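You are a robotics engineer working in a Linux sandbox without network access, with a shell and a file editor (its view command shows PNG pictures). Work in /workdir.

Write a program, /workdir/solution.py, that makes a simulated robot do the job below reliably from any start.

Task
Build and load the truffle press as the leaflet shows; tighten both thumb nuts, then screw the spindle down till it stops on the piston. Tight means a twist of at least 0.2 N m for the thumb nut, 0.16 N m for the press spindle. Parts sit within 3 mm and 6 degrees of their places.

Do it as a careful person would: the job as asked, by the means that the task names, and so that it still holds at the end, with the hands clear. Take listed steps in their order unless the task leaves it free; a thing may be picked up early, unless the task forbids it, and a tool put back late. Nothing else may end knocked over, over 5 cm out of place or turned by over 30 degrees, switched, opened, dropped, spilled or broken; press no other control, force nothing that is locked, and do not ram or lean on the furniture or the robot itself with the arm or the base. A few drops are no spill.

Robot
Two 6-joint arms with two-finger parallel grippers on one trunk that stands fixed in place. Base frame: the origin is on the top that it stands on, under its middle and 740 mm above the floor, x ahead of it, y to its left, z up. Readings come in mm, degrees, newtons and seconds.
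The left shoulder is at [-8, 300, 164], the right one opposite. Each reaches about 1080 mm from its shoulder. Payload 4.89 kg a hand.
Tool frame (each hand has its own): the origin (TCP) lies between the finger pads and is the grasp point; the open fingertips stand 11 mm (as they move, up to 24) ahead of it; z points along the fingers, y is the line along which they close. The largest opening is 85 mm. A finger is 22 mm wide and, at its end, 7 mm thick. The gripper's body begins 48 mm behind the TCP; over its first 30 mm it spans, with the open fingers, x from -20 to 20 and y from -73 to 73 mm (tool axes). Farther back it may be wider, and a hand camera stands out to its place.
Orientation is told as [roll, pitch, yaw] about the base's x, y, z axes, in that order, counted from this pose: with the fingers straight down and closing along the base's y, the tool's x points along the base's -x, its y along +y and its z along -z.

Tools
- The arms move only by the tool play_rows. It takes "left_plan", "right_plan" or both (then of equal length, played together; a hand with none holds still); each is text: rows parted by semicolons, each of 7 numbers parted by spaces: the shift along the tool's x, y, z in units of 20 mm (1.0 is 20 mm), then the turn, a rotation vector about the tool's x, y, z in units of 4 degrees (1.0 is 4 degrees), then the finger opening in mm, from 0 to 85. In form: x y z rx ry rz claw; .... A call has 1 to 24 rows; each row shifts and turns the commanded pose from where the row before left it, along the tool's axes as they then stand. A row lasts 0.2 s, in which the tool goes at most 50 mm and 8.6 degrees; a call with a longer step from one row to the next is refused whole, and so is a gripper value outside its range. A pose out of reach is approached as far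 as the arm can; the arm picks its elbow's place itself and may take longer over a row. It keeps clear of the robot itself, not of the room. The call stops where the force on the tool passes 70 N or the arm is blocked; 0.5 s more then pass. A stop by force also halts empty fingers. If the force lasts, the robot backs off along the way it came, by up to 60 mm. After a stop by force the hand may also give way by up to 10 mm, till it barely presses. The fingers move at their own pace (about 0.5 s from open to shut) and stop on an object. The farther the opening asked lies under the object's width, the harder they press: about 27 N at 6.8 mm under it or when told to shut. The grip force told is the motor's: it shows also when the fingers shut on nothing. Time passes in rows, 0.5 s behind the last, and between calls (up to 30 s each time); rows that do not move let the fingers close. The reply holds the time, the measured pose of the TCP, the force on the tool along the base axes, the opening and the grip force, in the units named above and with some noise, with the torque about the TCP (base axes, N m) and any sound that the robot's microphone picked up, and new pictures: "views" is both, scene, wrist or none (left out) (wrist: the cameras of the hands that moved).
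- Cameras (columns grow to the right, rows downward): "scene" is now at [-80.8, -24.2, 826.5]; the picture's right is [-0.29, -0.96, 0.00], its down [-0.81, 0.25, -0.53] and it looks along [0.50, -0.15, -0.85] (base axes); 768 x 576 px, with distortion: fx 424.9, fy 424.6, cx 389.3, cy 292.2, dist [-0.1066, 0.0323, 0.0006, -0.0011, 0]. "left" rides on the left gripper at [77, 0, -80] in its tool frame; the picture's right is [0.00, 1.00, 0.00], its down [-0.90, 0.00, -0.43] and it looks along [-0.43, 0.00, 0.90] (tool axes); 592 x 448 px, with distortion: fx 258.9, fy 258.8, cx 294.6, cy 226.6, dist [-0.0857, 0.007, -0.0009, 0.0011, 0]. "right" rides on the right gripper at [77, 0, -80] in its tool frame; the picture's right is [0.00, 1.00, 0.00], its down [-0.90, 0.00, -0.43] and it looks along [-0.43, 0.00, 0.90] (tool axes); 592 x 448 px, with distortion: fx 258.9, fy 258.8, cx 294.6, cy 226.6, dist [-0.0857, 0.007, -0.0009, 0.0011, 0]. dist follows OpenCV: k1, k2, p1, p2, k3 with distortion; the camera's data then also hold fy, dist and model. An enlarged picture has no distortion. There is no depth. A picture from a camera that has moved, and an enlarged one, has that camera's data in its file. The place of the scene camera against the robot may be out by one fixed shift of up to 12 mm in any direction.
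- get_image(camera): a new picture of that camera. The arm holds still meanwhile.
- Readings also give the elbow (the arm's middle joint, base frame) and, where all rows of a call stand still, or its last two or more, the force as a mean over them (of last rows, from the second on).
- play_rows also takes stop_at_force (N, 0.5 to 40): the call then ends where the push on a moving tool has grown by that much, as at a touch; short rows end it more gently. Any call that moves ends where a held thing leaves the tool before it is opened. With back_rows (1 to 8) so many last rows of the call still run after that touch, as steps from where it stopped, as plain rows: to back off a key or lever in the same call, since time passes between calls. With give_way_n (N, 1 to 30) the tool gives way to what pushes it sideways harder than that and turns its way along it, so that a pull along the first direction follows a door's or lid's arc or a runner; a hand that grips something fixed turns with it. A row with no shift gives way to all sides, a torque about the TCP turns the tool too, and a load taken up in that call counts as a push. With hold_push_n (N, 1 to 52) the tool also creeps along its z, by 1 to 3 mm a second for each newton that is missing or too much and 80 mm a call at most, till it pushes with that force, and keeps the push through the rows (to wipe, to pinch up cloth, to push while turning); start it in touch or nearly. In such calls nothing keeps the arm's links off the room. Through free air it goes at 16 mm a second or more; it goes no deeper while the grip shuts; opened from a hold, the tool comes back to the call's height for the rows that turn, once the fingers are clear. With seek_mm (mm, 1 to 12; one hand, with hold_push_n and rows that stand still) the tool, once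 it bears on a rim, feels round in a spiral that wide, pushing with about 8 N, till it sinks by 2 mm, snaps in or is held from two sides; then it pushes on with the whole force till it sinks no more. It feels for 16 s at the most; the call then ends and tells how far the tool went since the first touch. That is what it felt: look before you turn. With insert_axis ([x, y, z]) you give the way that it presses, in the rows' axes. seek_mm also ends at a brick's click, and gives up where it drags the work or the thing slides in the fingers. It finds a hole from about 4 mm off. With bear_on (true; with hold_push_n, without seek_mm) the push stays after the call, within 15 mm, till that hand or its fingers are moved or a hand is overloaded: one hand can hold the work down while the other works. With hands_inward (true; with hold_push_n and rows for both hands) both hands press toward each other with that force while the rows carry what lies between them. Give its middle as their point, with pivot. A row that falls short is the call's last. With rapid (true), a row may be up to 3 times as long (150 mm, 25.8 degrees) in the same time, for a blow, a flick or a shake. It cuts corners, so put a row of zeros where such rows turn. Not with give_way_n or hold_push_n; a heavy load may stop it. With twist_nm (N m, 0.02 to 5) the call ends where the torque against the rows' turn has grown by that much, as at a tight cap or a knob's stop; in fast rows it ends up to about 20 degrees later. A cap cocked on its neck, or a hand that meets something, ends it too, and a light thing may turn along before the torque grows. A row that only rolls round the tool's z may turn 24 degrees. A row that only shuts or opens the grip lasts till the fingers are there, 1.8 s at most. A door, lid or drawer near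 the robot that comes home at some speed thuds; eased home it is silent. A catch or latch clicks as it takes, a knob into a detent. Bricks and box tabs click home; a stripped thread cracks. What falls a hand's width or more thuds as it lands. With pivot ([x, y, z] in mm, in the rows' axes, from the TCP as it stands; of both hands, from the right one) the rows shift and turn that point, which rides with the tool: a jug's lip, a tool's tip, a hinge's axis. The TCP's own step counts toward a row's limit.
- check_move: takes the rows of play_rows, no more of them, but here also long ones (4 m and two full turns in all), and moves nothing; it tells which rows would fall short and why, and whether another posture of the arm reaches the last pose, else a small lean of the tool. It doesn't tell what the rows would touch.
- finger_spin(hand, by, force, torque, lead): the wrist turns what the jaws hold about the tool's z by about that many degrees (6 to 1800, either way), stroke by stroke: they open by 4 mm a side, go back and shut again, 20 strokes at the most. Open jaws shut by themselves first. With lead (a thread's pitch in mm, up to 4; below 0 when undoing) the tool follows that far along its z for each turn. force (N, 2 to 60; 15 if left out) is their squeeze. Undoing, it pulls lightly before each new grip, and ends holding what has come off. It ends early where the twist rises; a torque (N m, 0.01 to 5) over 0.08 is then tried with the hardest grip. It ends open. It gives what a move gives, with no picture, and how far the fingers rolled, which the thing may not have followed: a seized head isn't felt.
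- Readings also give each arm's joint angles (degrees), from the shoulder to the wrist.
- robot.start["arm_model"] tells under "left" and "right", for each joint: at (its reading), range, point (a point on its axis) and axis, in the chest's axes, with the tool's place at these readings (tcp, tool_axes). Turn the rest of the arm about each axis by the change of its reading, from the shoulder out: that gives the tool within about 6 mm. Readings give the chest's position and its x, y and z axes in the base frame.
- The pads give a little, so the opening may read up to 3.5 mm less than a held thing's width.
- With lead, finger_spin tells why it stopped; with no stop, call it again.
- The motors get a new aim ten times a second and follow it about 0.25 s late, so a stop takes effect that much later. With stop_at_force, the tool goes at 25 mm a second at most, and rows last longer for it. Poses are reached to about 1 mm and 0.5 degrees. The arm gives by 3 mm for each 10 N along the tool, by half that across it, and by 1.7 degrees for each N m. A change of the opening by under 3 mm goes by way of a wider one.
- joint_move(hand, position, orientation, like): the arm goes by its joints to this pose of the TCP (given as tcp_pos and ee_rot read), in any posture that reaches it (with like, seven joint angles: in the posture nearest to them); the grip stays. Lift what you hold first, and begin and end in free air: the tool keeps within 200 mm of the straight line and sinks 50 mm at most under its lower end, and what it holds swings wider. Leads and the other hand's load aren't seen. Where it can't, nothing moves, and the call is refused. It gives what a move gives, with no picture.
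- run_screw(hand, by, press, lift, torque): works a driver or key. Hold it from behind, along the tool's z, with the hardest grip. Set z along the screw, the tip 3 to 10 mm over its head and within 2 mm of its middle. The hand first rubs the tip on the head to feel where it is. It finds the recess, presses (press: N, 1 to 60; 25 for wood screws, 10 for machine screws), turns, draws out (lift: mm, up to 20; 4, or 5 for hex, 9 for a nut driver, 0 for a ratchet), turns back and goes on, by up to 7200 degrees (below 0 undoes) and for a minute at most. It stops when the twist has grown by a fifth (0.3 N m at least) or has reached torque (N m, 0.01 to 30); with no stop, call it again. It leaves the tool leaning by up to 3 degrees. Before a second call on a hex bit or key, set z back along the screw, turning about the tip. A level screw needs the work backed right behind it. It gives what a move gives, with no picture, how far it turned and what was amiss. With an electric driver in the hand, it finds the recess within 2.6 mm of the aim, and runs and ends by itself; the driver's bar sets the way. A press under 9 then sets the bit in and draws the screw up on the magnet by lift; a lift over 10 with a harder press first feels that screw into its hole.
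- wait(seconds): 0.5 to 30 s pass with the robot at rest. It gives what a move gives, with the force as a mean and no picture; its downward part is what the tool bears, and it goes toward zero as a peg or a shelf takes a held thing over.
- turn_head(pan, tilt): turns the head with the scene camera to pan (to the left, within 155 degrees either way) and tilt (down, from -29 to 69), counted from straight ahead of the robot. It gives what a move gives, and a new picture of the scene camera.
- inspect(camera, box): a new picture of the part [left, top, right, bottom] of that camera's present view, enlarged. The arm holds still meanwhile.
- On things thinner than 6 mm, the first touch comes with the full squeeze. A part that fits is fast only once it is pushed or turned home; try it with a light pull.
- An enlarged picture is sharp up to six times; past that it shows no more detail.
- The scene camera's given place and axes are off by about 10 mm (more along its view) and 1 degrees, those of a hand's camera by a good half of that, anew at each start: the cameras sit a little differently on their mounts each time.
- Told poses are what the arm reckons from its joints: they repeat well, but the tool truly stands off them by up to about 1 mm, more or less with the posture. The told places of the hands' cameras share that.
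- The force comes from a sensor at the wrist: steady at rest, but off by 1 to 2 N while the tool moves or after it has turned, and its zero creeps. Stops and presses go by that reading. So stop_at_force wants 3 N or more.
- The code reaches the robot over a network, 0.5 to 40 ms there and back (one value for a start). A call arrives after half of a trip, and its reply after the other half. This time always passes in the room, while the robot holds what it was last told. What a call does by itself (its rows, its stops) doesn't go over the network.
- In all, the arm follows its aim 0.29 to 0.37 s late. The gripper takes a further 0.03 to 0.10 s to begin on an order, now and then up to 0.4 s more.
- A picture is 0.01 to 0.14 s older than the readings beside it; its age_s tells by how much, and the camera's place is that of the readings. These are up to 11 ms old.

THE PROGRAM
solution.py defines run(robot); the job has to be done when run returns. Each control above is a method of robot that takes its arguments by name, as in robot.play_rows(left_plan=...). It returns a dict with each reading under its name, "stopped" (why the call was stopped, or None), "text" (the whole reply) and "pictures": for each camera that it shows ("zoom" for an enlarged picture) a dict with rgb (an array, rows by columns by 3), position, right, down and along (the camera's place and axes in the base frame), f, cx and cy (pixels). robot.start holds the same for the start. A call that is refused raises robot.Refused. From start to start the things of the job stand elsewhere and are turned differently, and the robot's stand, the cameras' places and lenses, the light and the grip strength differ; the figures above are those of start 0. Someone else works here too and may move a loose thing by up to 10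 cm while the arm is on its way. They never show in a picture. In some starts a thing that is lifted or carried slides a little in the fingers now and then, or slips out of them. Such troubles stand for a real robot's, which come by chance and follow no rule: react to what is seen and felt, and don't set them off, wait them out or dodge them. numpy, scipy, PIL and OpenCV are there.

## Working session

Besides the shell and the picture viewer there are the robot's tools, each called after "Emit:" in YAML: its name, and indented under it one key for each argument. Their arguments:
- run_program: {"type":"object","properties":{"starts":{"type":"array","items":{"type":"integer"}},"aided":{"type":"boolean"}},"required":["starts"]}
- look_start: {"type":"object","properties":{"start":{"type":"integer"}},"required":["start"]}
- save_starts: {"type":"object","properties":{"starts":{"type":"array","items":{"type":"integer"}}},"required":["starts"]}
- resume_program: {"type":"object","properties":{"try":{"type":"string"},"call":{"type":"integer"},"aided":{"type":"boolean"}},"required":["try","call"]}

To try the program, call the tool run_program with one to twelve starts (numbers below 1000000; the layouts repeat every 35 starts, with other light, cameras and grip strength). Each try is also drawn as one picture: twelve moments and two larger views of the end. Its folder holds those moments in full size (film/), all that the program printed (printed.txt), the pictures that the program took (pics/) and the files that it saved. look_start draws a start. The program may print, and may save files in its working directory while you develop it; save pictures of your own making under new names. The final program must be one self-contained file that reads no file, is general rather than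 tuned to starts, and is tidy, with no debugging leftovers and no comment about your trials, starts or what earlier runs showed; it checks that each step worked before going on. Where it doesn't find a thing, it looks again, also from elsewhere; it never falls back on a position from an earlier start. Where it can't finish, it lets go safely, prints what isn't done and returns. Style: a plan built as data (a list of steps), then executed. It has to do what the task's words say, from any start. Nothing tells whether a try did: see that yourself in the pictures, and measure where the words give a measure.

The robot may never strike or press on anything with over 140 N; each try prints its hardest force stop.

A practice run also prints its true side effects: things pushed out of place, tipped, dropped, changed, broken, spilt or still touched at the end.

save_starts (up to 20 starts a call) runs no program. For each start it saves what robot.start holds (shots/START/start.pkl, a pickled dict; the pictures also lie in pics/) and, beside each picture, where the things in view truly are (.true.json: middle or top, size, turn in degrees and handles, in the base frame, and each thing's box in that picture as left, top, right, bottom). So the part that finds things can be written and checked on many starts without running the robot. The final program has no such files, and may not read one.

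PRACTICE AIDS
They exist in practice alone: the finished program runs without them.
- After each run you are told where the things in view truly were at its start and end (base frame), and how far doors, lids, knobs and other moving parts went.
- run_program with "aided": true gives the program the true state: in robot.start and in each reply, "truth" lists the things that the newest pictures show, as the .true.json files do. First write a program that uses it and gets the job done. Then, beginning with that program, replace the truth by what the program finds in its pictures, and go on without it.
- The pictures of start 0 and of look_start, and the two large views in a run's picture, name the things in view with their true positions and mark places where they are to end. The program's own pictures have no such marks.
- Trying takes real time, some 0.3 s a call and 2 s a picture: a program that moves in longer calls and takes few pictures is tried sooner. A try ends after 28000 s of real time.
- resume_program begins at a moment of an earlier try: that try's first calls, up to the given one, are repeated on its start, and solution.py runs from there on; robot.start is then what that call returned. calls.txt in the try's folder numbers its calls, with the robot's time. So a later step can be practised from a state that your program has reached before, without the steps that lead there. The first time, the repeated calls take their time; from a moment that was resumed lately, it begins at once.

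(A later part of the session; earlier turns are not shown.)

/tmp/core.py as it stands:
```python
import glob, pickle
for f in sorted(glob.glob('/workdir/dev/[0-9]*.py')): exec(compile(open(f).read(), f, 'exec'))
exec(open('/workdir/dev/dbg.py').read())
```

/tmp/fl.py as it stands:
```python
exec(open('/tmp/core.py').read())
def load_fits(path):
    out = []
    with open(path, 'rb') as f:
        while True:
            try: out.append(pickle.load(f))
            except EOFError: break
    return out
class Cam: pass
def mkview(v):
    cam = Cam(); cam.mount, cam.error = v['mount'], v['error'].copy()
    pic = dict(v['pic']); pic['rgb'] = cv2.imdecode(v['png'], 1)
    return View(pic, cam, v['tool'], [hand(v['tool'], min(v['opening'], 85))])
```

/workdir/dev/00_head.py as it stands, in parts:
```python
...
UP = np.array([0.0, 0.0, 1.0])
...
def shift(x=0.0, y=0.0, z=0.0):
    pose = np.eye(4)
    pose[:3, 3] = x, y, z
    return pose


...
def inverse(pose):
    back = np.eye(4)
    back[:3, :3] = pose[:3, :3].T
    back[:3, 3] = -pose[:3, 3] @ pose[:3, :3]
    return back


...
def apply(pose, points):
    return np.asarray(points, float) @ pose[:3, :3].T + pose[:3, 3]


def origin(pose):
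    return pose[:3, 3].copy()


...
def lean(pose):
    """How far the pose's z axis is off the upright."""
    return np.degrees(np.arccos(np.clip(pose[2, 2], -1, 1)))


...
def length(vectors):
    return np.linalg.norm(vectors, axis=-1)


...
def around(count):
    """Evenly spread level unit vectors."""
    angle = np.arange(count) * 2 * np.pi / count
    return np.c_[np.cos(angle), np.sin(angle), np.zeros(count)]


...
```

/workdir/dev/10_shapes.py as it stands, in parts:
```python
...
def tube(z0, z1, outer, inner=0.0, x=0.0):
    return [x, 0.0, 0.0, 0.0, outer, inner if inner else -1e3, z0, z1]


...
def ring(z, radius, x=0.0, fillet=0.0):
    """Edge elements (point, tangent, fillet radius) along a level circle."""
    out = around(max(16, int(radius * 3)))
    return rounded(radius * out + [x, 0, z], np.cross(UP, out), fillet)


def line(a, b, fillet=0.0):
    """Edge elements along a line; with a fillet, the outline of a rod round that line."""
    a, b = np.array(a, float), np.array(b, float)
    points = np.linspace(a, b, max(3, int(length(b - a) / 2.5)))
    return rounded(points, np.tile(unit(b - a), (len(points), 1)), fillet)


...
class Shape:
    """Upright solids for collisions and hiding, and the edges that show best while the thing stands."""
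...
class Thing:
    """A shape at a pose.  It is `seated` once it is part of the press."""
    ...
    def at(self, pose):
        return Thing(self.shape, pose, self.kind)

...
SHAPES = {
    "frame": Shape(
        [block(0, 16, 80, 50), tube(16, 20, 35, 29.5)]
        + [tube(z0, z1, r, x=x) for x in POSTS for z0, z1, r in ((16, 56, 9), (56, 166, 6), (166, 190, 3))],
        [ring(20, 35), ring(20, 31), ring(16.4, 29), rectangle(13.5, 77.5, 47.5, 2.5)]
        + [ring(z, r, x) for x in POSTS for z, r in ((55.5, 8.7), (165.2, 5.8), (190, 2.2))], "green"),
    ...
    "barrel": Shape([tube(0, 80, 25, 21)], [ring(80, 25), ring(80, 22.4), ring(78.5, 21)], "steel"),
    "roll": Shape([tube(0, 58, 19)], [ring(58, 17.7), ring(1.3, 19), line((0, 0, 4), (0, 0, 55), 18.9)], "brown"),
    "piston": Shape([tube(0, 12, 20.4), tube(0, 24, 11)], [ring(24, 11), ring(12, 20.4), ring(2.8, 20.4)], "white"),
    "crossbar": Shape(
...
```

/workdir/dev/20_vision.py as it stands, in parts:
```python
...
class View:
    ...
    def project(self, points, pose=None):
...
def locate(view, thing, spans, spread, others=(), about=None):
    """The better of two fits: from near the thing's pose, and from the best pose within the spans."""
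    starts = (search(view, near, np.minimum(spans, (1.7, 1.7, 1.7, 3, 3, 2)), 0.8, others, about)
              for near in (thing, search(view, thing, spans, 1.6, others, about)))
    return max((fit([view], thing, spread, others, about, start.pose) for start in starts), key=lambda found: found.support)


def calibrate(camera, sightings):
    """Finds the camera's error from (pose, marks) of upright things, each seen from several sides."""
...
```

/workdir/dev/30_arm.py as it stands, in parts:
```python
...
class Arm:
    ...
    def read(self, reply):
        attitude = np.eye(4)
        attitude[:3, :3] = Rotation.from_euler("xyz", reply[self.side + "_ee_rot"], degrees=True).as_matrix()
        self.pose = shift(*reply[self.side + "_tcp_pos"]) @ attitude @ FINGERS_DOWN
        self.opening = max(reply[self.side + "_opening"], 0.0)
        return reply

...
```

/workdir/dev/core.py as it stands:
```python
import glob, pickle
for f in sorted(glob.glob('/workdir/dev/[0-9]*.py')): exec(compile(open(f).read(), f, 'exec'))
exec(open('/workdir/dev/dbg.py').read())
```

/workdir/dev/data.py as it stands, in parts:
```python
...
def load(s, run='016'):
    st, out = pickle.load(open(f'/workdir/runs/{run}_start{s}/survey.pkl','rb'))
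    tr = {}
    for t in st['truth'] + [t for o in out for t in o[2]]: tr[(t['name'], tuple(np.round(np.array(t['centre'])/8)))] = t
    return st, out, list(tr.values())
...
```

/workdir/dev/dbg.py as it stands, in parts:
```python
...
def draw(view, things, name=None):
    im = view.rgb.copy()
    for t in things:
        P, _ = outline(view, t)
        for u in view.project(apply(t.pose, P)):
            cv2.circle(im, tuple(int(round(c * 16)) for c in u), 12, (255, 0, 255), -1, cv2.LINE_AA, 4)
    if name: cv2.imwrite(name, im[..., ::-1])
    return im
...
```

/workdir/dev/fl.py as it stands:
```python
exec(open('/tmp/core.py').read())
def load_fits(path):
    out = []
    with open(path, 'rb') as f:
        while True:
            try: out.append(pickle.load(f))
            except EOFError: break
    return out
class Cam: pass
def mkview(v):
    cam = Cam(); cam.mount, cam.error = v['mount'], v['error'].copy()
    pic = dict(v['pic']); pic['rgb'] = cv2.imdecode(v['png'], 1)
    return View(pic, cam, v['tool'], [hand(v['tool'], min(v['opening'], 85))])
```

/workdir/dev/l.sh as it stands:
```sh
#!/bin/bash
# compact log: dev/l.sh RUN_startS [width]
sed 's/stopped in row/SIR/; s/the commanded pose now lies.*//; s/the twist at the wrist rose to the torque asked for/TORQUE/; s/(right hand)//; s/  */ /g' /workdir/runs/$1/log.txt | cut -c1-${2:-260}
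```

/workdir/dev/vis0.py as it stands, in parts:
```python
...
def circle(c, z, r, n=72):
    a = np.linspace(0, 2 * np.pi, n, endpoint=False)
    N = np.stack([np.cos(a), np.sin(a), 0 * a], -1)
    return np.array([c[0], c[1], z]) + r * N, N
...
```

View /tmp/m.png

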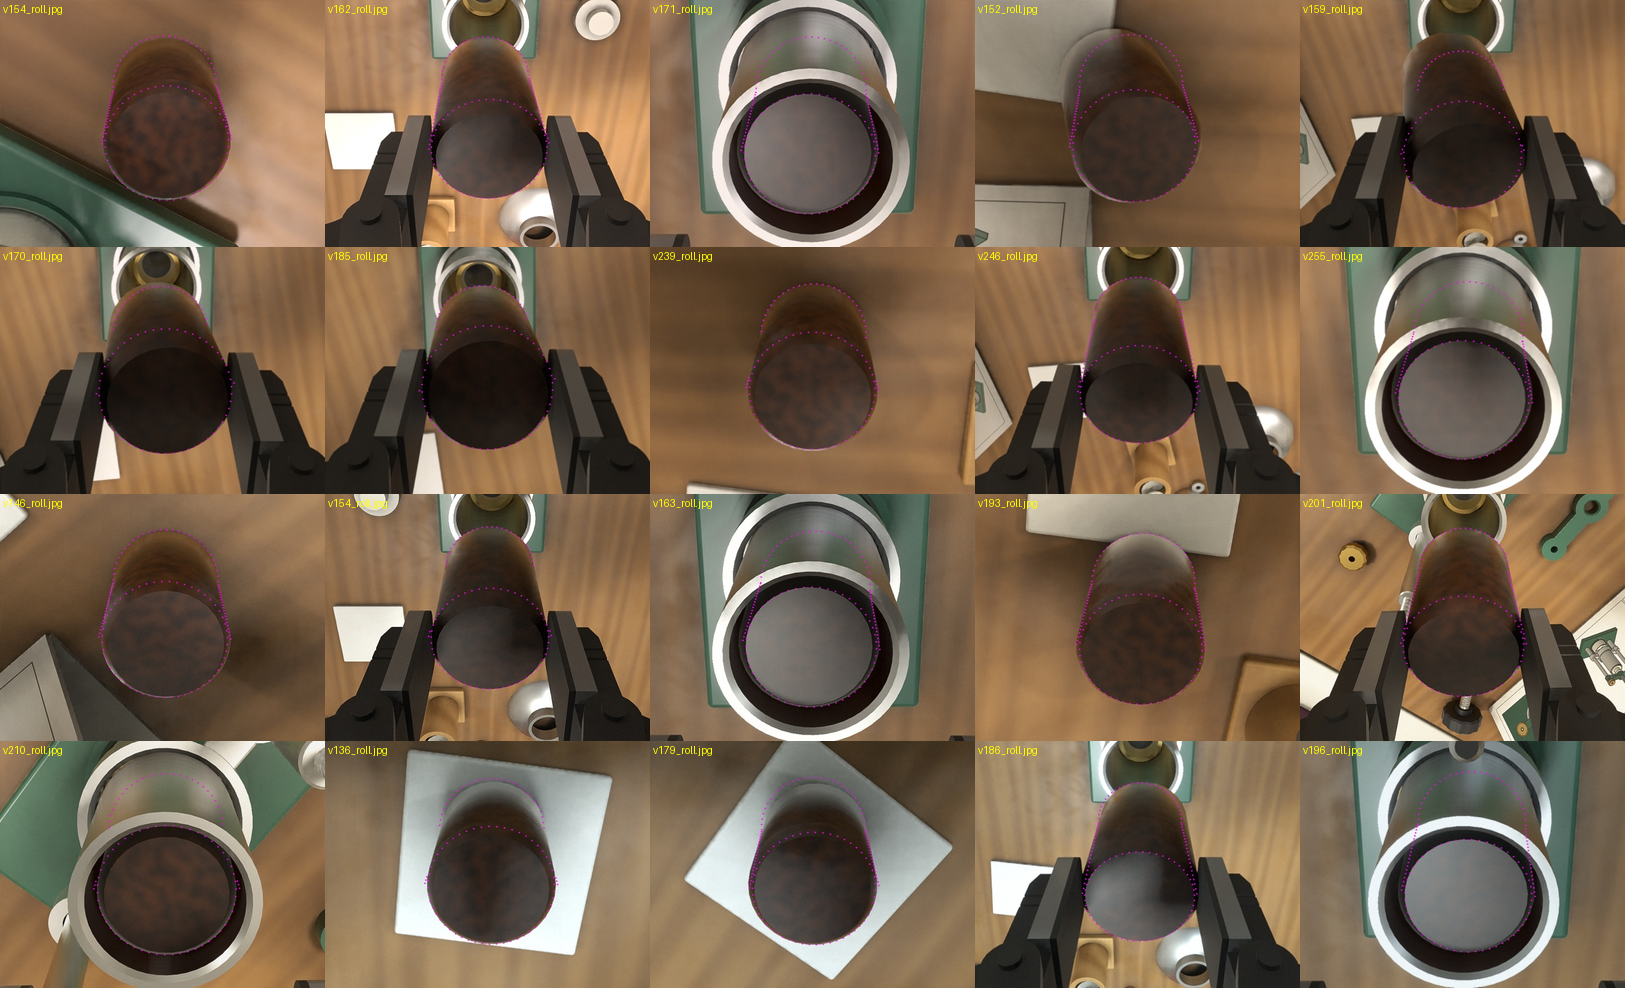

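```bash
cd /workdir; cat > /tmp/s2.py <<'EOF'
exec(open('/tmp/fl.py').read())
F = [f for s in (0,2,4,8,9) for f in load_fits(f'/workdir/runs/019_start{s}/fits.pkl') if f['kind'] == 'roll']
print(F[0]['truth'])
V = [mkview(f['view']) for f in F]
def trial(R, fil, flat, verbose=False):
    edges = [ring(58 - fil, R - fil, fillet=fil), ring(fil, R - fil, fillet=fil), line((0, 0, 4), (0, 0, 54), R)] + ([ring(58, flat)] if flat else [])
    sh = Shape([tube(0, 58, R)], edges, 'brown')
    E = []; ims = []
    for f, v in zip(F, V):
        th = Thing(sh, f['pose'], 'roll'); others = [Thing(SHAPES[k], T, k) for k, T in f['others']]
        g = locate(v, th, f['spans'], f['spread'], others, f['about'])
        t = f['truth'][0]; e = th.at(g.pose).middle - t['centre']
        E.append([*e, lean(g.pose) - t['tilt'], g.support])
        if verbose: print(f['n'], 'hand' if f['about'] is not None else 'seat' if f['pose'][2,3] > 50 else 'tabl', np.array(E[-1]), t['tilt']); ims.append(cv2.resize(draw(v, [th.at(g.pose)]), None, fx=.55, fy=.55, interpolation=cv2.INTER_AREA))
    E = np.array(E)
    print(R, fil, flat, 'median abs', np.median(np.abs(E), 0), 'mean z', E[:, 2].mean().round(2), 'rms', np.sqrt((E[:, :4] ** 2).mean(0)))
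    if verbose: cv2.imwrite('/tmp/m.png', np.vstack([np.hstack(ims[i:i+5]) for i in range(0, 20, 5)])[..., ::-1])
if __name__ == '__main__':
  for R in (19.3, 19.6, 20):
    for fil, flat in ((2, 0), (2, R - 2), (2.5, R - 2.5), (1.5, R - 2)):
        trial(R, fil, flat)
EOF
python3 /tmp/s2.py
```

```text
[{'name': 'chilled paste roll', 'centre': [482.0, -272.0, 29.0], 'size': [38.0, 38.0, 58.0], 'yaw': -120.0, 'tilt': 0, 'foot_top_z': [0.0, 58.0]}]
19.3 2 0 median abs [0.77 1.73 1.87 2.15 0.79] mean z 0.71 rms [1.01 2.08 1.91 3.32]
19.3 2 17.3 median abs [0.68 1.26 1.76 2.14 0.63] mean z 0.36 rms [0.96 1.77 2.13 2.72]
19.3 2.5 16.8 median abs [0.72 1.39 1.45 1.65 0.69] mean z 0.88 rms [1.09 2.06 1.84 2.7 ]
19.3 1.5 17.3 median abs [0.71 1.39 1.91 2.43 0.58] mean z -0.03 rms [0.92 1.91 2.33 2.76]
19.6 2 0 median abs [0.73 1.08 1.73 2.03 0.76] mean z -0.68 rms [0.95 1.96 2.38 3.21]
19.6 2 17.6 median abs [0.72 0.56 2.59 1.93 0.59] mean z -0.1 rms [1.   1.54 2.73 2.72]
19.6 2.5 17.1 median abs [0.83 1.31 1.21 1.04 0.68] mean z -0.79 rms [1.06 2.02 1.96 2.6 ]
19.6 1.5 17.6 median abs [0.56 0.87 2.32 2.44 0.6 ] mean z -0.8 rms [0.88 1.87 2.75 3.1 ]
20 2 0 median abs [0.84 1.57 2.27 1.42 0.69] mean z -1.21 rms [1.02 2.36 2.79 2.43]
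20 2 18 median abs [0.69 1.25 1.58 1.55 0.54] mean z 0.4 rms [0.94 2.13 2.56 2.75]
20 2.5 17.5 median abs [0.68 1.22 2.88 1.48 0.59] mean z -0.74 rms [0.99 1.74 3.15 2.55]
20 1.5 18 median abs [0.64 1.48 1.43 1.53 0.54] mean z 0.83 rms [0.79 2.18 2.55 2.98]
```

```bash
cd /workdir; cat > /tmp/s3.py <<'EOF'
__name__ = 'x'
exec(open('/tmp/s2.py').read())
ims = []
for i in (0, 7, 10, 16, 1, 11):
    f, v = F[i], V[i]; t = f['truth'][0]
    T = shift(*t['centre']) @ shift(z=-29)
    im = np.clip((v.rgb / 255.) ** 0.55 * 255 * 1.15, 0, 255).astype(np.uint8)
    im = cv2.resize(im, None, fx=1.5, fy=1.5, interpolation=cv2.INTER_CUBIC)
    for z in (0, 58):
        for u in v.project(apply(T, 19 * around(30) + z * UP)) * 1.5 + .25:
            cv2.circle(im, tuple(int(round(c)) for c in u), 1, (255, 0, 255), -1)
    ims.append(im[40:600, 200:690])
cv2.imwrite('/tmp/m.png', np.vstack([np.hstack(ims[:3]), np.hstack(ims[3:])])[..., ::-1])
EOF
python3 /tmp/s3.py
```

```text
[{'name': 'chilled paste roll', 'centre': [482.0, -272.0, 29.0], 'size': [38.0, 38.0, 58.0], 'yaw': -120.0, 'tilt': 0, 'foot_top_z': [0.0, 58.0]}]
```

View /tmp/m.png

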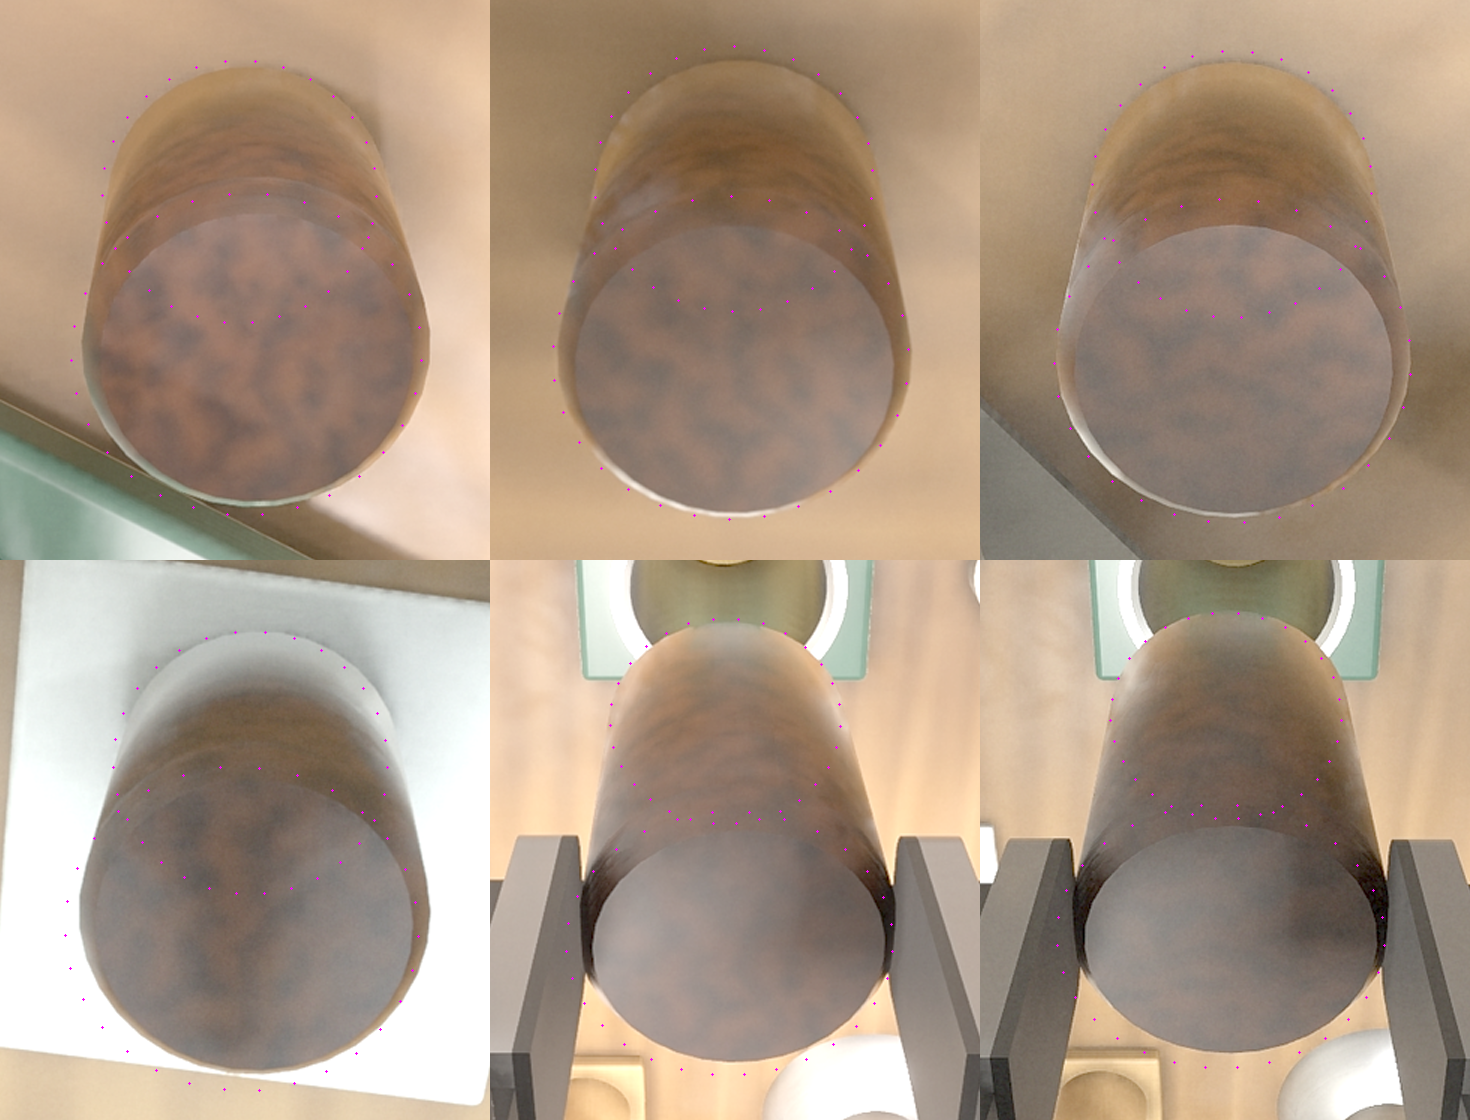

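```bash
cd /workdir; cat > /tmp/s4.py <<'EOF'
__name__ = 'x'
exec(open('/tmp/s2.py').read())
def trial(R, hc, rt, upper=1, verbose=False):
    edges = [ring(58, rt), ring(hc, R), line((0, 0, hc), (0, 0, 58 - hc), R)] + [ring(58 - hc, R)] * upper
    sh = Shape([tube(0, 58, rt), tube(hc, 58 - hc, R)], edges, 'brown')
    E = []; ims = []
    for f, v in zip(F, V):
        th = Thing(sh, f['pose'], 'roll'); others = [Thing(SHAPES[k], T, k) for k, T in f['others']]
        g = locate(v, th, f['spans'], f['spread'], others, f['about'])
        t = f['truth'][0]; e = th.at(g.pose).middle - t['centre']
        E.append([*e, lean(g.pose) - t['tilt'], g.support])
        if verbose: print(f['n'], 'hand' if f['about'] is not None else 'seat' if f['pose'][2,3] > 50 else 'tabl', np.array(E[-1]), t['tilt']); ims.append(cv2.resize(draw(v, [th.at(g.pose)]), None, fx=.55, fy=.55, interpolation=cv2.INTER_AREA))
    E = np.array(E)
    print(R, hc, rt, upper, 'median abs', np.median(np.abs(E), 0), 'mean z', E[:, 2].mean().round(2), 'rms', np.sqrt((E[:, :4] ** 2).mean(0)))
    if verbose: cv2.imwrite('/tmp/m.png', np.vstack([np.hstack(ims[i:i+5]) for i in range(0, 20, 5)])[..., ::-1])
import sys
if len(sys.argv) > 1: trial(*map(eval, sys.argv[1:]), verbose=True)
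else:
  for R in (19, 19.3):
    for hc in (3, 4, 5):
        for rt in (16.8, 17.1): trial(R, hc, rt, 0)
EOF
python3 /tmp/s4.py
```

```text
[{'name': 'chilled paste roll', 'centre': [482.0, -272.0, 29.0], 'size': [38.0, 38.0, 58.0], 'yaw': -120.0, 'tilt': 0, 'foot_top_z': [0.0, 58.0]}]
19 3 16.8 0 median abs [0.79 1.2  2.52 0.88 0.71] mean z 2.77 rms [1.12 2.03 3.81 2.07]
19 3 17.1 0 median abs [0.97 1.02 2.08 1.33 0.7 ] mean z 1.82 rms [1.17 1.92 2.97 2.29]
19 4 16.8 0 median abs [0.9  1.2  2.7  0.84 0.75] mean z 2.84 rms [1.11 2.04 3.7  2.13]
19 4 17.1 0 median abs [0.9  0.75 1.85 1.18 0.69] mean z 1.87 rms [1.12 1.93 2.99 2.15]
19 5 16.8 0 median abs [0.88 1.31 2.49 0.65 0.79] mean z 2.97 rms [1.11 2.15 3.95 1.96]
19 5 17.1 0 median abs [0.85 0.93 1.87 1.18 0.71] mean z 1.98 rms [1.11 2.   3.05 2.2 ]
19.3 3 16.8 0 median abs [0.81 0.98 1.98 0.96 0.81] mean z 2.4 rms [1.06 2.03 3.52 2.13]
19.3 3 17.1 0 median abs [0.87 1.2  1.71 1.01 0.74] mean z 1.63 rms [1.02 2.01 2.99 2.14]
19.3 4 16.8 0 median abs [0.79 1.09 2.07 0.73 0.84] mean z 2.49 rms [1.06 2.03 3.57 2.15]
19.3 4 17.1 0 median abs [0.79 1.24 2.02 1.03 0.75] mean z 1.77 rms [0.97 2.03 3.04 2.11]
19.3 5 16.8 0 median abs [0.75 1.28 2.19 0.57 0.84] mean z 2.59 rms [1.04 2.13 3.65 2.11]
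19.3 5 17.1 0 median abs [0.83 1.18 1.81 1.1  0.78] mean z 1.7 rms [1.   2.08 3.   2.12]
```

```bash
cd /workdir; sed -i 's/for R in (19, 19.3):/for R in (19.4, 19.7):/; s/for hc in (3, 4, 5):/for hc in (4, 5.5):/; s/for rt in (16.8, 17.1)/for rt in (17.3, 17.6)/' /tmp/s4.py; python3 /tmp/s4.py | tail -8; python3 /tmp/s4.py 19.5 5 17.5 0 | tail -21
```

```text
19.4 4 17.3 0 median abs [0.85 1.19 2.03 1.16 0.76] mean z 1.42 rms [0.97 2.12 2.82 2.47]
19.4 4 17.6 0 median abs [0.67 1.08 1.53 1.58 0.7 ] mean z 0.6 rms [0.95 2.15 2.53 2.65]
19.4 5.5 17.3 0 median abs [0.79 0.92 2.07 1.25 0.76] mean z 1.38 rms [0.94 2.14 2.8  2.39]
19.4 5.5 17.6 0 median abs [0.79 0.97 1.68 1.74 0.7 ] mean z 1.04 rms [0.96 2.27 2.91 2.57]
19.7 4 17.3 0 median abs [0.75 1.19 1.76 0.73 0.77] mean z 0.7 rms [0.91 2.21 2.73 2.29]
19.7 4 17.6 0 median abs [0.74 1.09 1.37 1.31 0.71] mean z 0.33 rms [1.02 1.45 2.26 2.71]
19.7 5.5 17.3 0 median abs [0.75 1.   1.56 0.84 0.77] mean z 0.55 rms [0.87 2.12 2.28 2.17]
19.7 5.5 17.6 0 median abs [0.77 1.07 1.13 1.4  0.72] mean z 0.05 rms [0.92 1.55 1.91 2.75]
154 tabl [ 1.05 -0.96  1.69  0.91  0.75] 0
162 hand [-0.45 -1.53  1.49  0.38  0.69] 1
171 seat [-0.   -1.86  2.26  2.66  0.83] 0
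152 tabl [ 1.92  3.48 -1.75 -7.63  0.41] 12
159 hand [-0.87  6.62 -2.96  2.77  0.4 ] 9
170 hand [-1.19 -1.64  6.02  2.31  0.58] 4
185 hand [-1.43 -2.79  6.19 -2.75  0.66] 4
239 tabl [0.71 0.34 0.75 0.84 0.69] 0
246 hand [-0.44  0.99 -0.81  1.16  0.86] 4
255 seat [-1.28  0.1   0.53  1.45  0.76] 0
146 tabl [ 0.52 -0.53  0.34  0.76  0.75] 0
154 hand [-0.85  0.14 -1.8   1.54  0.84] 2
163 seat [-0.86 -1.76  1.69  2.48  0.79] 0
193 tabl [-0.08  0.58 -0.8  -0.48  0.7 ] 8
201 hand [ 1.11 -0.93 -1.97  1.02  0.81] 3
210 seat [-1.15  2.12  1.89  3.09  0.76] 0
136 tabl [-0.96 -1.24  2.28  0.29  0.71] 0
179 tabl [-0.36 -0.34  0.48  1.28  0.68] 0
186 hand [-0.08  2.7  -2.58 -0.35  0.63] 2
196 seat [-0.04  0.8  -0.87  1.13  0.79] 0
19.5 5 17.5 0 median abs [0.86 1.11 1.72 1.22 0.73] mean z 0.6 rms [0.92 2.16 2.5  2.39]
```

View /tmp/m.png

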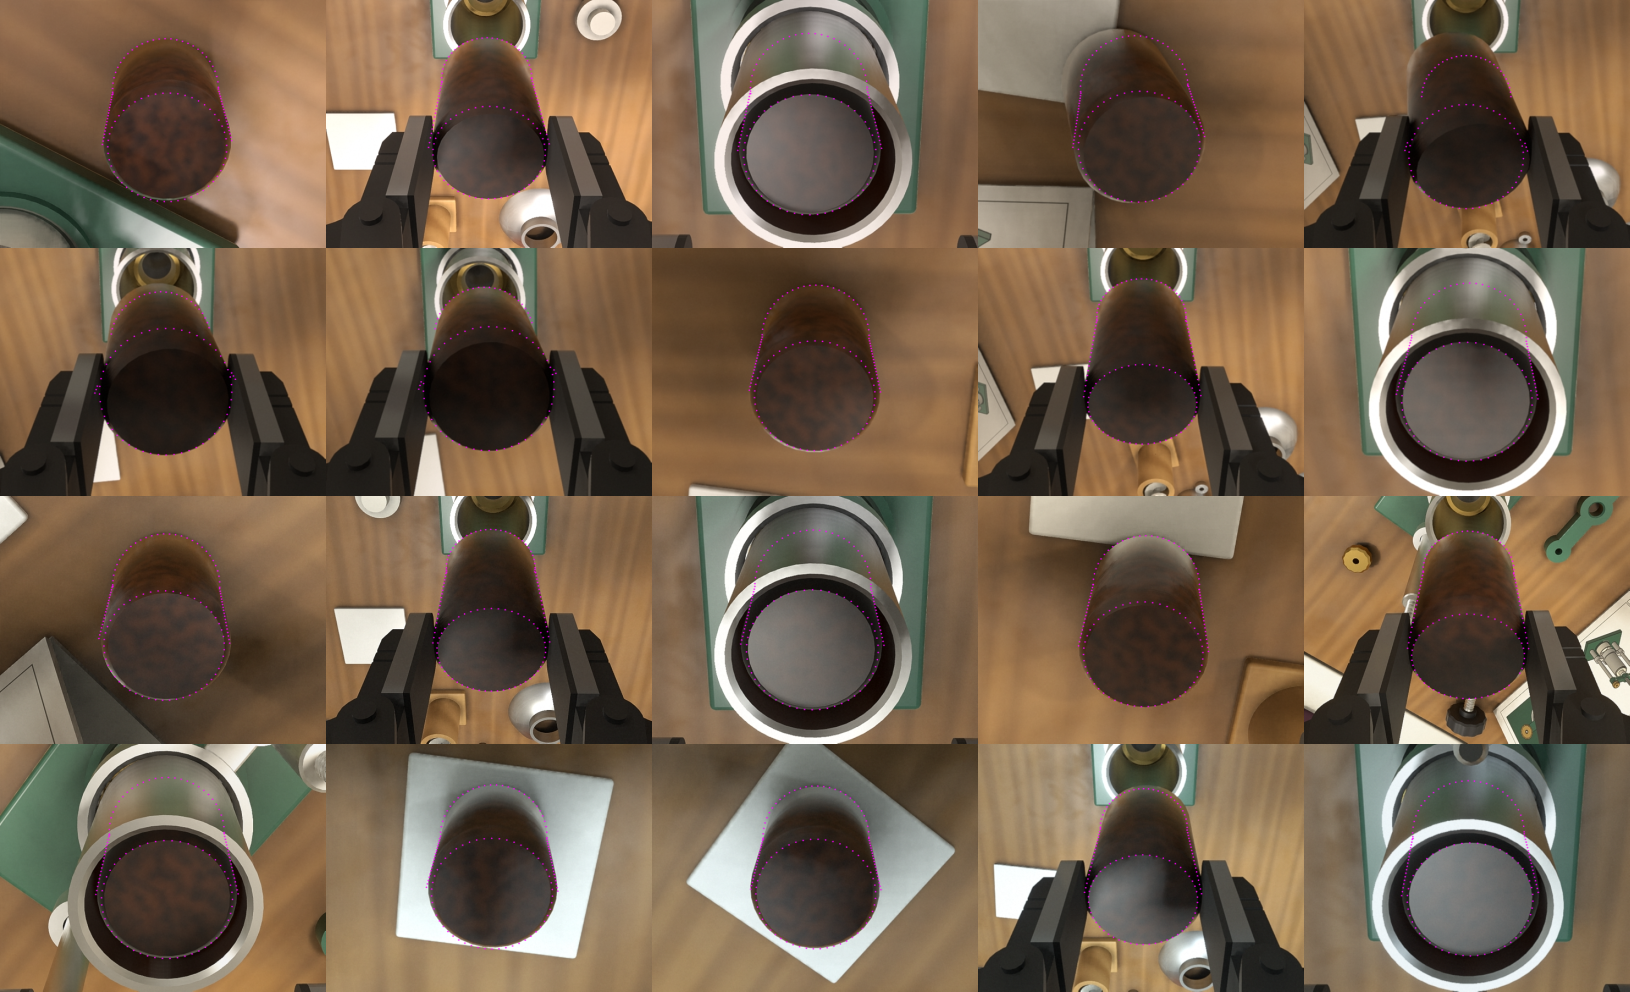

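```bash
cd /workdir; python3 - <<'EOF'
p='dev/10_shapes.py'; s=open(p).read()
old=s[s.index('    "roll": Shape('):s.index('    "piston": Shape(')]
new='''    "roll": Shape([tube(0, 58, 17.4), tube(5, 53, 19.4)], [ring(58, 17.4), ring(5, 19.6), line((0, 0, 5), (0, 0, 53), 19.6)], "brown"),
'''
s=s.replace(old,new); open(p,'w').write(s)
EOF
for s in 0 2 4 8 9; do echo start $s; dev/l.sh 019_start$s 420 | grep -A1 "seek" | cut -c1-400 | sed "s/'insert_axis[^}]*}/}/" | grep -v "^--" | head -8; done
cat > /tmp/s5.py <<'EOF'
exec(open('/tmp/fl.py').read())
import sys
F = [(s, f) for s in (0,2,4,8,9) for f in load_fits(f'/workdir/runs/019_start{s}/fits.pkl') if f['truth']]
for g in map(float, sys.argv[1:]):
    R = {}
    for s, f in F:
        v = mkview(f['view'])
        v.image = (110 / g * ((v.image + 6) / 110) ** g).astype(np.float32)
        th = Thing(SHAPES[f['kind']], f['pose'], f['kind']); others = [Thing(SHAPES[k], T, k) for k, T in f['others']]
        r = locate(v, th, f['spans'], f['spread'], others, f['about'])
        t = min(f['truth'], key=lambda t: length(th.middle - t['centre'])); e = th.at(r.pose).middle - t['centre']
        if length(th.middle - t['centre']) > 15: continue
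        where = 'hand' if f['about'] is not None else 'seat' if f['spans'][0] == 2 else 'other'
        R.setdefault((f['kind'], where), []).append([length(e[:2]), e[2], abs(lean(r.pose) - t['tilt']), r.support])
    print('gamma', g)
    for k in sorted(R):
        E = np.array(R[k]); print(k[0][:5], k[1], len(E), 'xy %.1f/%.1f z %.1f/%.1f tilt %.1f/%.1f sup %.2f/%.2f' % (E[:,0].mean(), E[:,0].max(), E[:,1].mean(), np.abs(E[:,1]).max(), E[:,2].mean(), E[:,2].max(), E[:,3].mean(), E[:,3].min()))
EOF
(python3 /tmp/s5.py 1 > /tmp/g1.txt &  python3 /tmp/s5.py 0.5 > /tmp/g2.txt; wait); paste /tmp/g1.txt <(cut -d' ' -f4- /tmp/g2.txt)
```

```text
start 0
 [240] 390.4 play_r2 {'hold_push_n': 10 'seek_mm': 2.5 } [390.5 -307.3 211.1] [-1.2 1.4 -79.9] F[-0.2 1.1 0.1] M[-0.02 -0.02 -0.01] o27.3 g26.7 the right tool went since the first touch: [-0.2, -1.0, 0.0] | SIR 2 : it sank and bears again, or is held from two sides; the commanded pose is now the measured one
 [241] 391.8 play_r4 {'stop_at_force': 8} [390.5 -307.3 211.0] [-1.2 1.4 -79.9] F[0.4 0.2 0.5] M[0.01 0.03 0.0] o27.3 g26.8 SIR 4 : TOUCH; 
start 2
 [164] 256.2 play_r2 {'hold_push_n': 10 'seek_mm': 2.5 } [400.0 -238.6 197.6] [0.9 11.2 76.9] F[-0.3 1.0 1.0] M[0.08 -0.04 0.02] o39.3 g26.1 the right tool went since the first touch: [-0.7, 1.5, -8.8] | SIR 2 : it sank and bears again, or is held from two sides; the commanded pose is now the measured one
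 [165] 257.5 play_r19 {'stop_at_force': 8} [399.8 -238.1 197.4] [0.9 11.2 76.9] F[0.2 1.2 1.0] M[0.1 0.0 0.02] o39.3 g25.8 SIR 4 : TOUCH; 
 [166] 265.1 play_r2 {'hold_push_n': 10 'seek_mm': 2.5 } [401.0 -240.5 169.2] [1.5 12.0 76.2] F[-0.1 -0.1 1.3] M[-0.01 -0.03 0.0] o38.7 g25.6 the right tool went since the first touch: [0.4, -2.3, -28.2] | SIR 2 : it sank and bears again, or is held from two sides; the commanded pose is now the measured one
 [167] 266.3 play_r3 {'stop_at_force': 8} [401.4 -240.4 169.0] [1.4 11.9 76.2] F[0.0 -0.9 4.9] M[0.05 -0.01 -0.01] o38.7 g25.3 
 [168] 283.1 play_r2 {'hold_push_n': 10 'seek_mm': 2.5 } [402.0 -242.2 168.2] [1.5 11.8 76.6] F[-0.9 2.1 5.5] M[0.06 0.06 -0.04] o38.7 g25.8 the right tool went since the first touch: [0.5, -1.7, -0.5]
 [169] 286.2 play_r12 [399.6 -240.6 272.9] [1.1 11.5 76.6] F[0.3 0.1 -1.1] M[-0.03 0.03 -0.02] o38.7 g25.9 
 [179] 317.2 play_r2 {'hold_push_n': 10 'seek_mm': 2.5 } [402.4 -240.0 168.7] [1.6 15.1 77.4] F[-1.6 -1.0 8.4] M[-0.04 0.09 -0.08] o38.4 g26.5 the right tool went since the first touch: [0.9, -2.5, -0.7]
 [180] 318.5 play_r6 {'stop_at_force': 8} [402.5 -239.9 168.9] [1.6 15.1 76.4] F[-0.9 -0.7 1.9] M[0.03 -0.07 0.01] o38.4 g25.4 SIR 4 : TOUCH; 
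start 4
start 8
start 9
gamma 1.0	
barre hand 5 xy 0.8/1.6 z 0.2/0.7 tilt 0.4/0.5 sup 0.92/0.90	xy 0.9/1.6 z 0.1/0.7 tilt 0.4/0.5 sup 0.93/0.92
barre other 16 xy 0.6/1.2 z -0.0/0.0 tilt 0.0/0.0 sup 0.92/0.72	xy 0.6/1.2 z -0.0/0.0 tilt 0.0/0.0 sup 0.92/0.74
barre seat 5 xy 0.8/1.2 z 0.2/0.5 tilt 0.1/0.3 sup 0.97/0.95	xy 0.8/1.2 z 0.2/0.5 tilt 0.1/0.2 sup 0.97/0.96
cross hand 4 xy 0.3/0.4 z 0.3/0.6 tilt 0.3/0.4 sup 0.78/0.75	xy 0.3/0.4 z 0.2/0.5 tilt 0.4/0.6 sup 0.83/0.80
cross other 11 xy 0.5/1.0 z -0.0/0.0 tilt 0.0/0.0 sup 0.79/0.63	xy 0.5/1.0 z -0.0/0.0 tilt 0.0/0.0 sup 0.81/0.68
cross seat 3 xy 0.9/1.0 z 0.5/0.9 tilt 0.2/0.3 sup 0.81/0.79	xy 0.9/0.9 z 0.5/0.9 tilt 0.2/0.3 sup 0.83/0.81
cup hand 5 xy 0.9/1.4 z 0.3/0.9 tilt 0.2/0.2 sup 0.82/0.78	xy 0.9/1.4 z 0.3/0.9 tilt 0.2/0.2 sup 0.82/0.79
cup other 7 xy 0.8/1.4 z 0.0/0.0 tilt 0.0/0.0 sup 0.94/0.88	xy 0.8/1.4 z 0.0/0.0 tilt 0.0/0.0 sup 0.93/0.87
cup seat 5 xy 1.1/1.3 z 0.3/0.6 tilt 0.1/0.2 sup 0.92/0.89	xy 1.1/1.3 z 0.4/0.7 tilt 0.1/0.2 sup 0.91/0.88
die hand 5 xy 1.1/1.5 z 0.1/0.9 tilt 0.4/0.5 sup 0.84/0.82	xy 1.1/1.5 z 0.1/0.9 tilt 0.4/0.5 sup 0.85/0.83
die other 7 xy 0.6/0.9 z 0.0/0.0 tilt 0.0/0.0 sup 0.88/0.84	xy 0.6/0.9 z 0.0/0.0 tilt 0.0/0.0 sup 0.87/0.83
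die seat 5 xy 1.0/1.3 z 0.3/0.5 tilt 0.1/0.2 sup 0.89/0.86	xy 1.0/1.3 z 0.3/0.5 tilt 0.2/0.2 sup 0.89/0.86
frame other 14 xy 0.7/3.2 z -0.0/0.0 tilt 0.0/0.0 sup 0.77/0.60	xy 0.7/1.6 z -0.0/0.0 tilt 0.0/0.0 sup 0.75/0.53
holde hand 5 xy 1.0/1.8 z 0.1/0.8 tilt 0.3/0.4 sup 0.88/0.86	xy 1.0/1.8 z 0.1/0.8 tilt 0.3/0.4 sup 0.88/0.87
holde other 15 xy 0.8/1.4 z -0.0/0.0 tilt 0.0/0.0 sup 0.96/0.95	xy 0.8/1.4 z -0.0/0.0 tilt 0.0/0.0 sup 0.95/0.94
holde seat 5 xy 0.7/1.1 z 0.4/0.7 tilt 0.2/0.3 sup 0.90/0.88	xy 0.7/1.2 z 0.4/0.7 tilt 0.2/0.3 sup 0.89/0.86
nut hand 6 xy 0.6/1.1 z 0.4/1.9 tilt 0.3/0.6 sup 0.90/0.82	xy 0.7/1.0 z 0.3/2.0 tilt 0.4/0.8 sup 0.93/0.88
nut other 8 xy 0.8/1.5 z -0.0/0.0 tilt 0.0/0.0 sup 0.88/0.76	xy 0.8/1.5 z -0.0/0.0 tilt 0.0/0.0 sup 0.88/0.75
nut seat 6 xy 1.1/2.1 z 1.2/2.4 tilt 0.5/1.0 sup 0.76/0.48	xy 1.0/1.4 z 1.3/2.2 tilt 0.6/1.2 sup 0.76/0.48
pisto hand 3 xy 0.5/0.9 z 0.4/0.7 tilt 0.8/1.3 sup 0.82/0.79	xy 0.5/0.9 z 0.4/0.7 tilt 0.8/1.2 sup 0.83/0.79
pisto other 3 xy 0.7/1.0 z 0.0/0.0 tilt 0.0/0.0 sup 0.92/0.88	xy 0.7/1.0 z 0.0/0.0 tilt 0.0/0.0 sup 0.90/0.87
pisto seat 3 xy 0.7/0.9 z 0.2/0.5 tilt 1.2/1.4 sup 0.87/0.83	xy 0.7/1.0 z 0.3/0.6 tilt 1.1/1.3 sup 0.85/0.82
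roll hand 8 xy 1.7/3.2 z 1.5/6.7 tilt 1.3/2.7 sup 0.71/0.43	xy 2.0/3.2 z -0.3/6.5 tilt 0.9/2.5 sup 0.73/0.51
roll other 7 xy 1.7/4.7 z 0.1/2.2 tilt 1.9/8.7 sup 0.66/0.39	xy 1.6/3.9 z 0.1/1.9 tilt 1.8/7.8 sup 0.70/0.44
roll seat 5 xy 1.5/2.1 z 1.4/2.0 tilt 1.7/2.4 sup 0.81/0.78	xy 1.5/2.2 z 1.8/2.5 tilt 1.7/2.5 sup 0.83/0.79
```

```bash
cd /workdir; grep -h "inhand" runs/019_start{0,2,4,8,9}/log.txt | grep -v roll | sed 's/  */ /g; s/ at .*true/ true/; s/ yaw.*//; s/FIT//; s/inhand//' | paste - - | cut -c1-190; grep -h "trouble" runs/019_start{0,2,4,8,9}/log.txt; grep -h "left the tool" runs/01[89]_start*/log.txt | cut -c1-90; for s in 0 2 4 8 9; do tail -2 runs/019_start$s/printed.txt | head -1 | cut -c1-50; done; ls runs/019_start4/film | head -3; cat runs/019_start4/calls.txt | sed -n '160,162p' | cut -c1-200
```

```text
 [65] cup  s0.83 d[ 0.45 0.51 -0.16 -0.06 0.13 -0. ] true tilt 0	 [87] holder  s0.86 d[ 0.51 0.56 0.05 0.16 -0.34 0.16] true tilt 1
 [123] die  s0.82 d[-0.07 0.6 -0.64 0.15 -0.22 0. ] true tilt 0	 [142] barrel  s0.92 d[ 0.79 0.49 -0.94 -0.1 -0.24 0. ] true tilt 0
 [182] piston  s0.86 d[-1.22 0.51 0.64 -0.11 1.14 -0. ] true tilt 0	 [216] crossbar  s0.76 d[ 0.25 0.42 -0.99 0.06 0.16 -2.68] true tilt 0
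 [235] nut  s0.95 d[-0.21 0.13 -1.33 -1.34 -1.18 0. ] true tilt 2	 [271] nut  s0.94 d[-0.18 0.44 -0.83 -0.47 -1.05 -0. ] true tilt 1
 [79] cup  s0.78 d[ 0.33 0.59 -0.78 -0.23 -0.37 -0. ] true tilt 0	 [100] holder  s0.87 d[ 1. 0.61 -0.24 -0.09 -0.22 -0.32] true tilt 0
 [123] die  s0.83 d[ 1.68 0.61 -0.71 -0.17 -0.36 -0. ] true tilt 0	 [141] barrel  s0.90 d[ 0.57 0.75 -0.45 0.33 -0.08 0. ] true tilt 0
 [266] piston  s0.82 d[ 0.4 0.37 -0.11 -0.28 1.2 -0. ] true tilt 0	 [284] crossbar  s0.77 d[ 0.34 0.43 -0.74 0.32 -0.07 0.39] true tilt 0
 [298] crossbar  s0.75 d[ 1.24 0.04 -0.44 0.07 -2.18 3.96] true tilt 2	 [318] nut  s0.82 d[ 0.33 0.04 -2.55 -1.34 -0.64 0. ] true tilt 2
 [353] nut  s0.87 d[ 0.94 0.33 -1.3 -0.38 0.08 0. ] true tilt 0	 [66] cup  s0.85 d[ 0.5 0.48 0.3 0.09 0.03 -0. ] true tilt 0
 [87] holder  s0.90 d[ 0.3 0.37 0.51 -0.12 0.12 -0.16] true tilt 0	 [112] die  s0.84 d[ 0.18 0.52 -0.12 0.11 -0.23 -0. ] true tilt 1
 [133] barrel  s0.93 d[ 0.3 0.41 -0.06 -0.04 -0.27 0. ] true tilt 0	 [174] piston  s0.79 d[0.04 0.48 1.22 0.05 0.13 0. ] true tilt 0
 [208] crossbar  s0.82 d[ 0.68 0.42 0.27 0.11 0.07 -0.37] true tilt 0	 [226] nut  s0.91 d[ 0.81 0.11 -0.27 -1.01 -0.72 0. ] true tilt 2
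 [249] nut  s0.91 d[ 0.11 -0.01 -0.84 -1.62 -0.14 0. ] true tilt 2	 [79] cup  s0.84 d[-0.27 0.78 -0.38 0.43 -0.06 0. ] true tilt 0
 [98] holder  s0.86 d[-0.22 0.59 0.02 -0.01 0.12 0.28] true tilt 0	 [164] die  s0.87 d[-0.36 0.33 0.42 -0.09 -0.06 -0. ] true tilt 0
 [182] barrel  s0.93 d[-0.25 0.28 -0.08 -0.18 0.14 0. ] true tilt 0	 [66] cup  s0.79 d[ 0.37 0.91 -0.67 -0.1 0.05 -0. ] true tilt 0
 [84] holder  s0.90 d[ 0.42 0.91 -0.5 0.07 -0.12 -0.25] true tilt 0	 [106] die  s0.82 d[ 0.36 0.96 -0.66 0.06 -0.31 -0. ] true tilt 0
 [125] barrel  s0.90 d[ 1.03 0.92 0.11 0.02 -0.21 0. ] true tilt 0	
== [197] t=425.5 trouble: the roll does not go in
== [119] t=196.5 trouble: the fingers missed the die
== [210] t=336.4 trouble: the roll does not sit right
== [242] t=380.8 trouble: the roll is not to be seen
== [274] t=431.7 trouble: the roll is not to be seen
== [306] t=485.0 trouble: the roll is not to be seen
== [338] t=539.9 trouble: the roll is not to be seen
== [370] t=594.1 trouble: the roll is not to be seen
== [142] t=224.4 trouble: what the hand held has slipped out
== [196] t=313.9 trouble: the roll does not sit right
== [228] t=359.9 trouble: the roll is not to be seen
== [260] t=411.8 trouble: the roll is not to be seen
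== [292] t=464.7 trouble: the roll is not to be seen
== [324] t=519.3 trouble: the roll is not to be seen
  [99] 169.5 play_r24  [201.1 -129.9 237.0] [0.4 -0.3 0.0] F[-0.2 0.3 0.0] M[-0.04 -0.01 -
  [142] 224.4 play_r18  [474.3 -74.8 104.1] [-0.7 -2.1 90.3] F[0.6 0.2 0.2] M[-0.03 0.07 -
cpu 37 steps 10
[197] trouble: the roll does not go in
cpu 31 steps 10


00_0s.png
01_30s.png
02_60s.png
160 250.3 s play_rows
161 251.5 s play_rows
162 253.5 s play_rows
```

```bash
cd /workdir; cat > /tmp/s6.py <<'EOF'
exec(open('/tmp/fl.py').read())
for s in (0, 2, 4, 8, 9):
    vs, T = pickle.load(open(f'/workdir/runs/019_start{s}/close.pkl', 'rb'))
    V = [mkview(v) for v in vs]; cam = V[0].camera
    for v in V: v.camera = cam
    e0 = cam.error.copy(); fr = Thing(SHAPES['frame'], T, 'frame')
    fits = [locate(v, fr, (3, 3, 0, 0, 0, 2), (5, 5, 0, 0, 0, 5)) for v in V]
    D = np.array([(inverse(v.in_the_way[0].pose)[:3, :3] @ (origin(f.pose) - origin(T)))[:2] for v, f in zip(V, fits)])
    calibrate(cam, [(T, [f.marks[0] for f in fits])])
    print(s, 'tool-frame offset of frame', D.mean(0), D.std(0), 'survey cal', e0, 'close-survey', cam.error - e0, 'f', V[0].focal[0].round())
import json, glob
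for p in sorted(glob.glob('/workdir/runs/020_start0/pics/*.json'))[1:3]:
    j = json.load(open(p)); print(p[-14:], {k: j[k] for k in j if k not in ('position', 'right', 'down', 'along')})
print(open('/workdir/runs/020_start0/calls.txt').read()[-300:])
EOF
python3 /tmp/s6.py
```

```text
0 tool-frame offset of frame [-0.06  0.4 ] [0.17 0.07] survey cal [-3.08  1.05 -5.94  0.19  0.24 -0.14] close-survey [-0.27  0.02 -0.34  0.   -0.06  0.19] f 507.0
2 tool-frame offset of frame [-0.11  0.63] [0.51 0.45] survey cal [-0.07 -2.59 -3.85 -0.3  -0.35 -0.04] close-survey [-0.81  0.55 -0.4   0.11  0.05 -0.09] f 454.0
4 tool-frame offset of frame [-0.01  0.3 ] [0.13 0.21] survey cal [ 1.35  1.29 -3.64 -0.35  0.01 -0.11] close-survey [-0.34 -0.03 -0.77 -0.03  0.01 -0.04] f 499.0
8 tool-frame offset of frame [-0.21  0.67] [0.23 0.12] survey cal [ 2.61  3.31 -0.3  -0.4  -0.15  1.12] close-survey [-2.1  -0.2  -1.14 -0.03  0.49 -1.05] f 500.0
9 tool-frame offset of frame [-0.27  0.56] [0.13 0.25] survey cal [ 1.18  3.17  2.02 -0.19 -0.46  0.13] close-survey [-1.52 -0.09 -0.34  0.02  0.27 -0.39] f 489.0
326_right.json {'f': 258.9, 'cx': 294.6, 'cy': 226.6, 'fy': 258.8, 'dist': [-0.0857, 0.007, -0.0009, 0.0011, 0], 'model': 'radial', 'age_s': 0.027}
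/330_zoom.json {'f': 639.0, 'cx': 286.2, 'cy': 316.0, 'age_s': 0.014}
289 770.3 s play_rows
290 770.5 s check_move
291 770.5 s check_move
292 776.0 s play_rows
293 780.2 s play_rows
294 780.3 s inspect
295 780.6 s inspect
296 783.0 s play_rows
297 783.1 s inspect
298 783.3 s inspect
299 785.0 s play_rows
300 787.2 s play_rows
301 787.2 s inspect
302 787.4 s get_image
```

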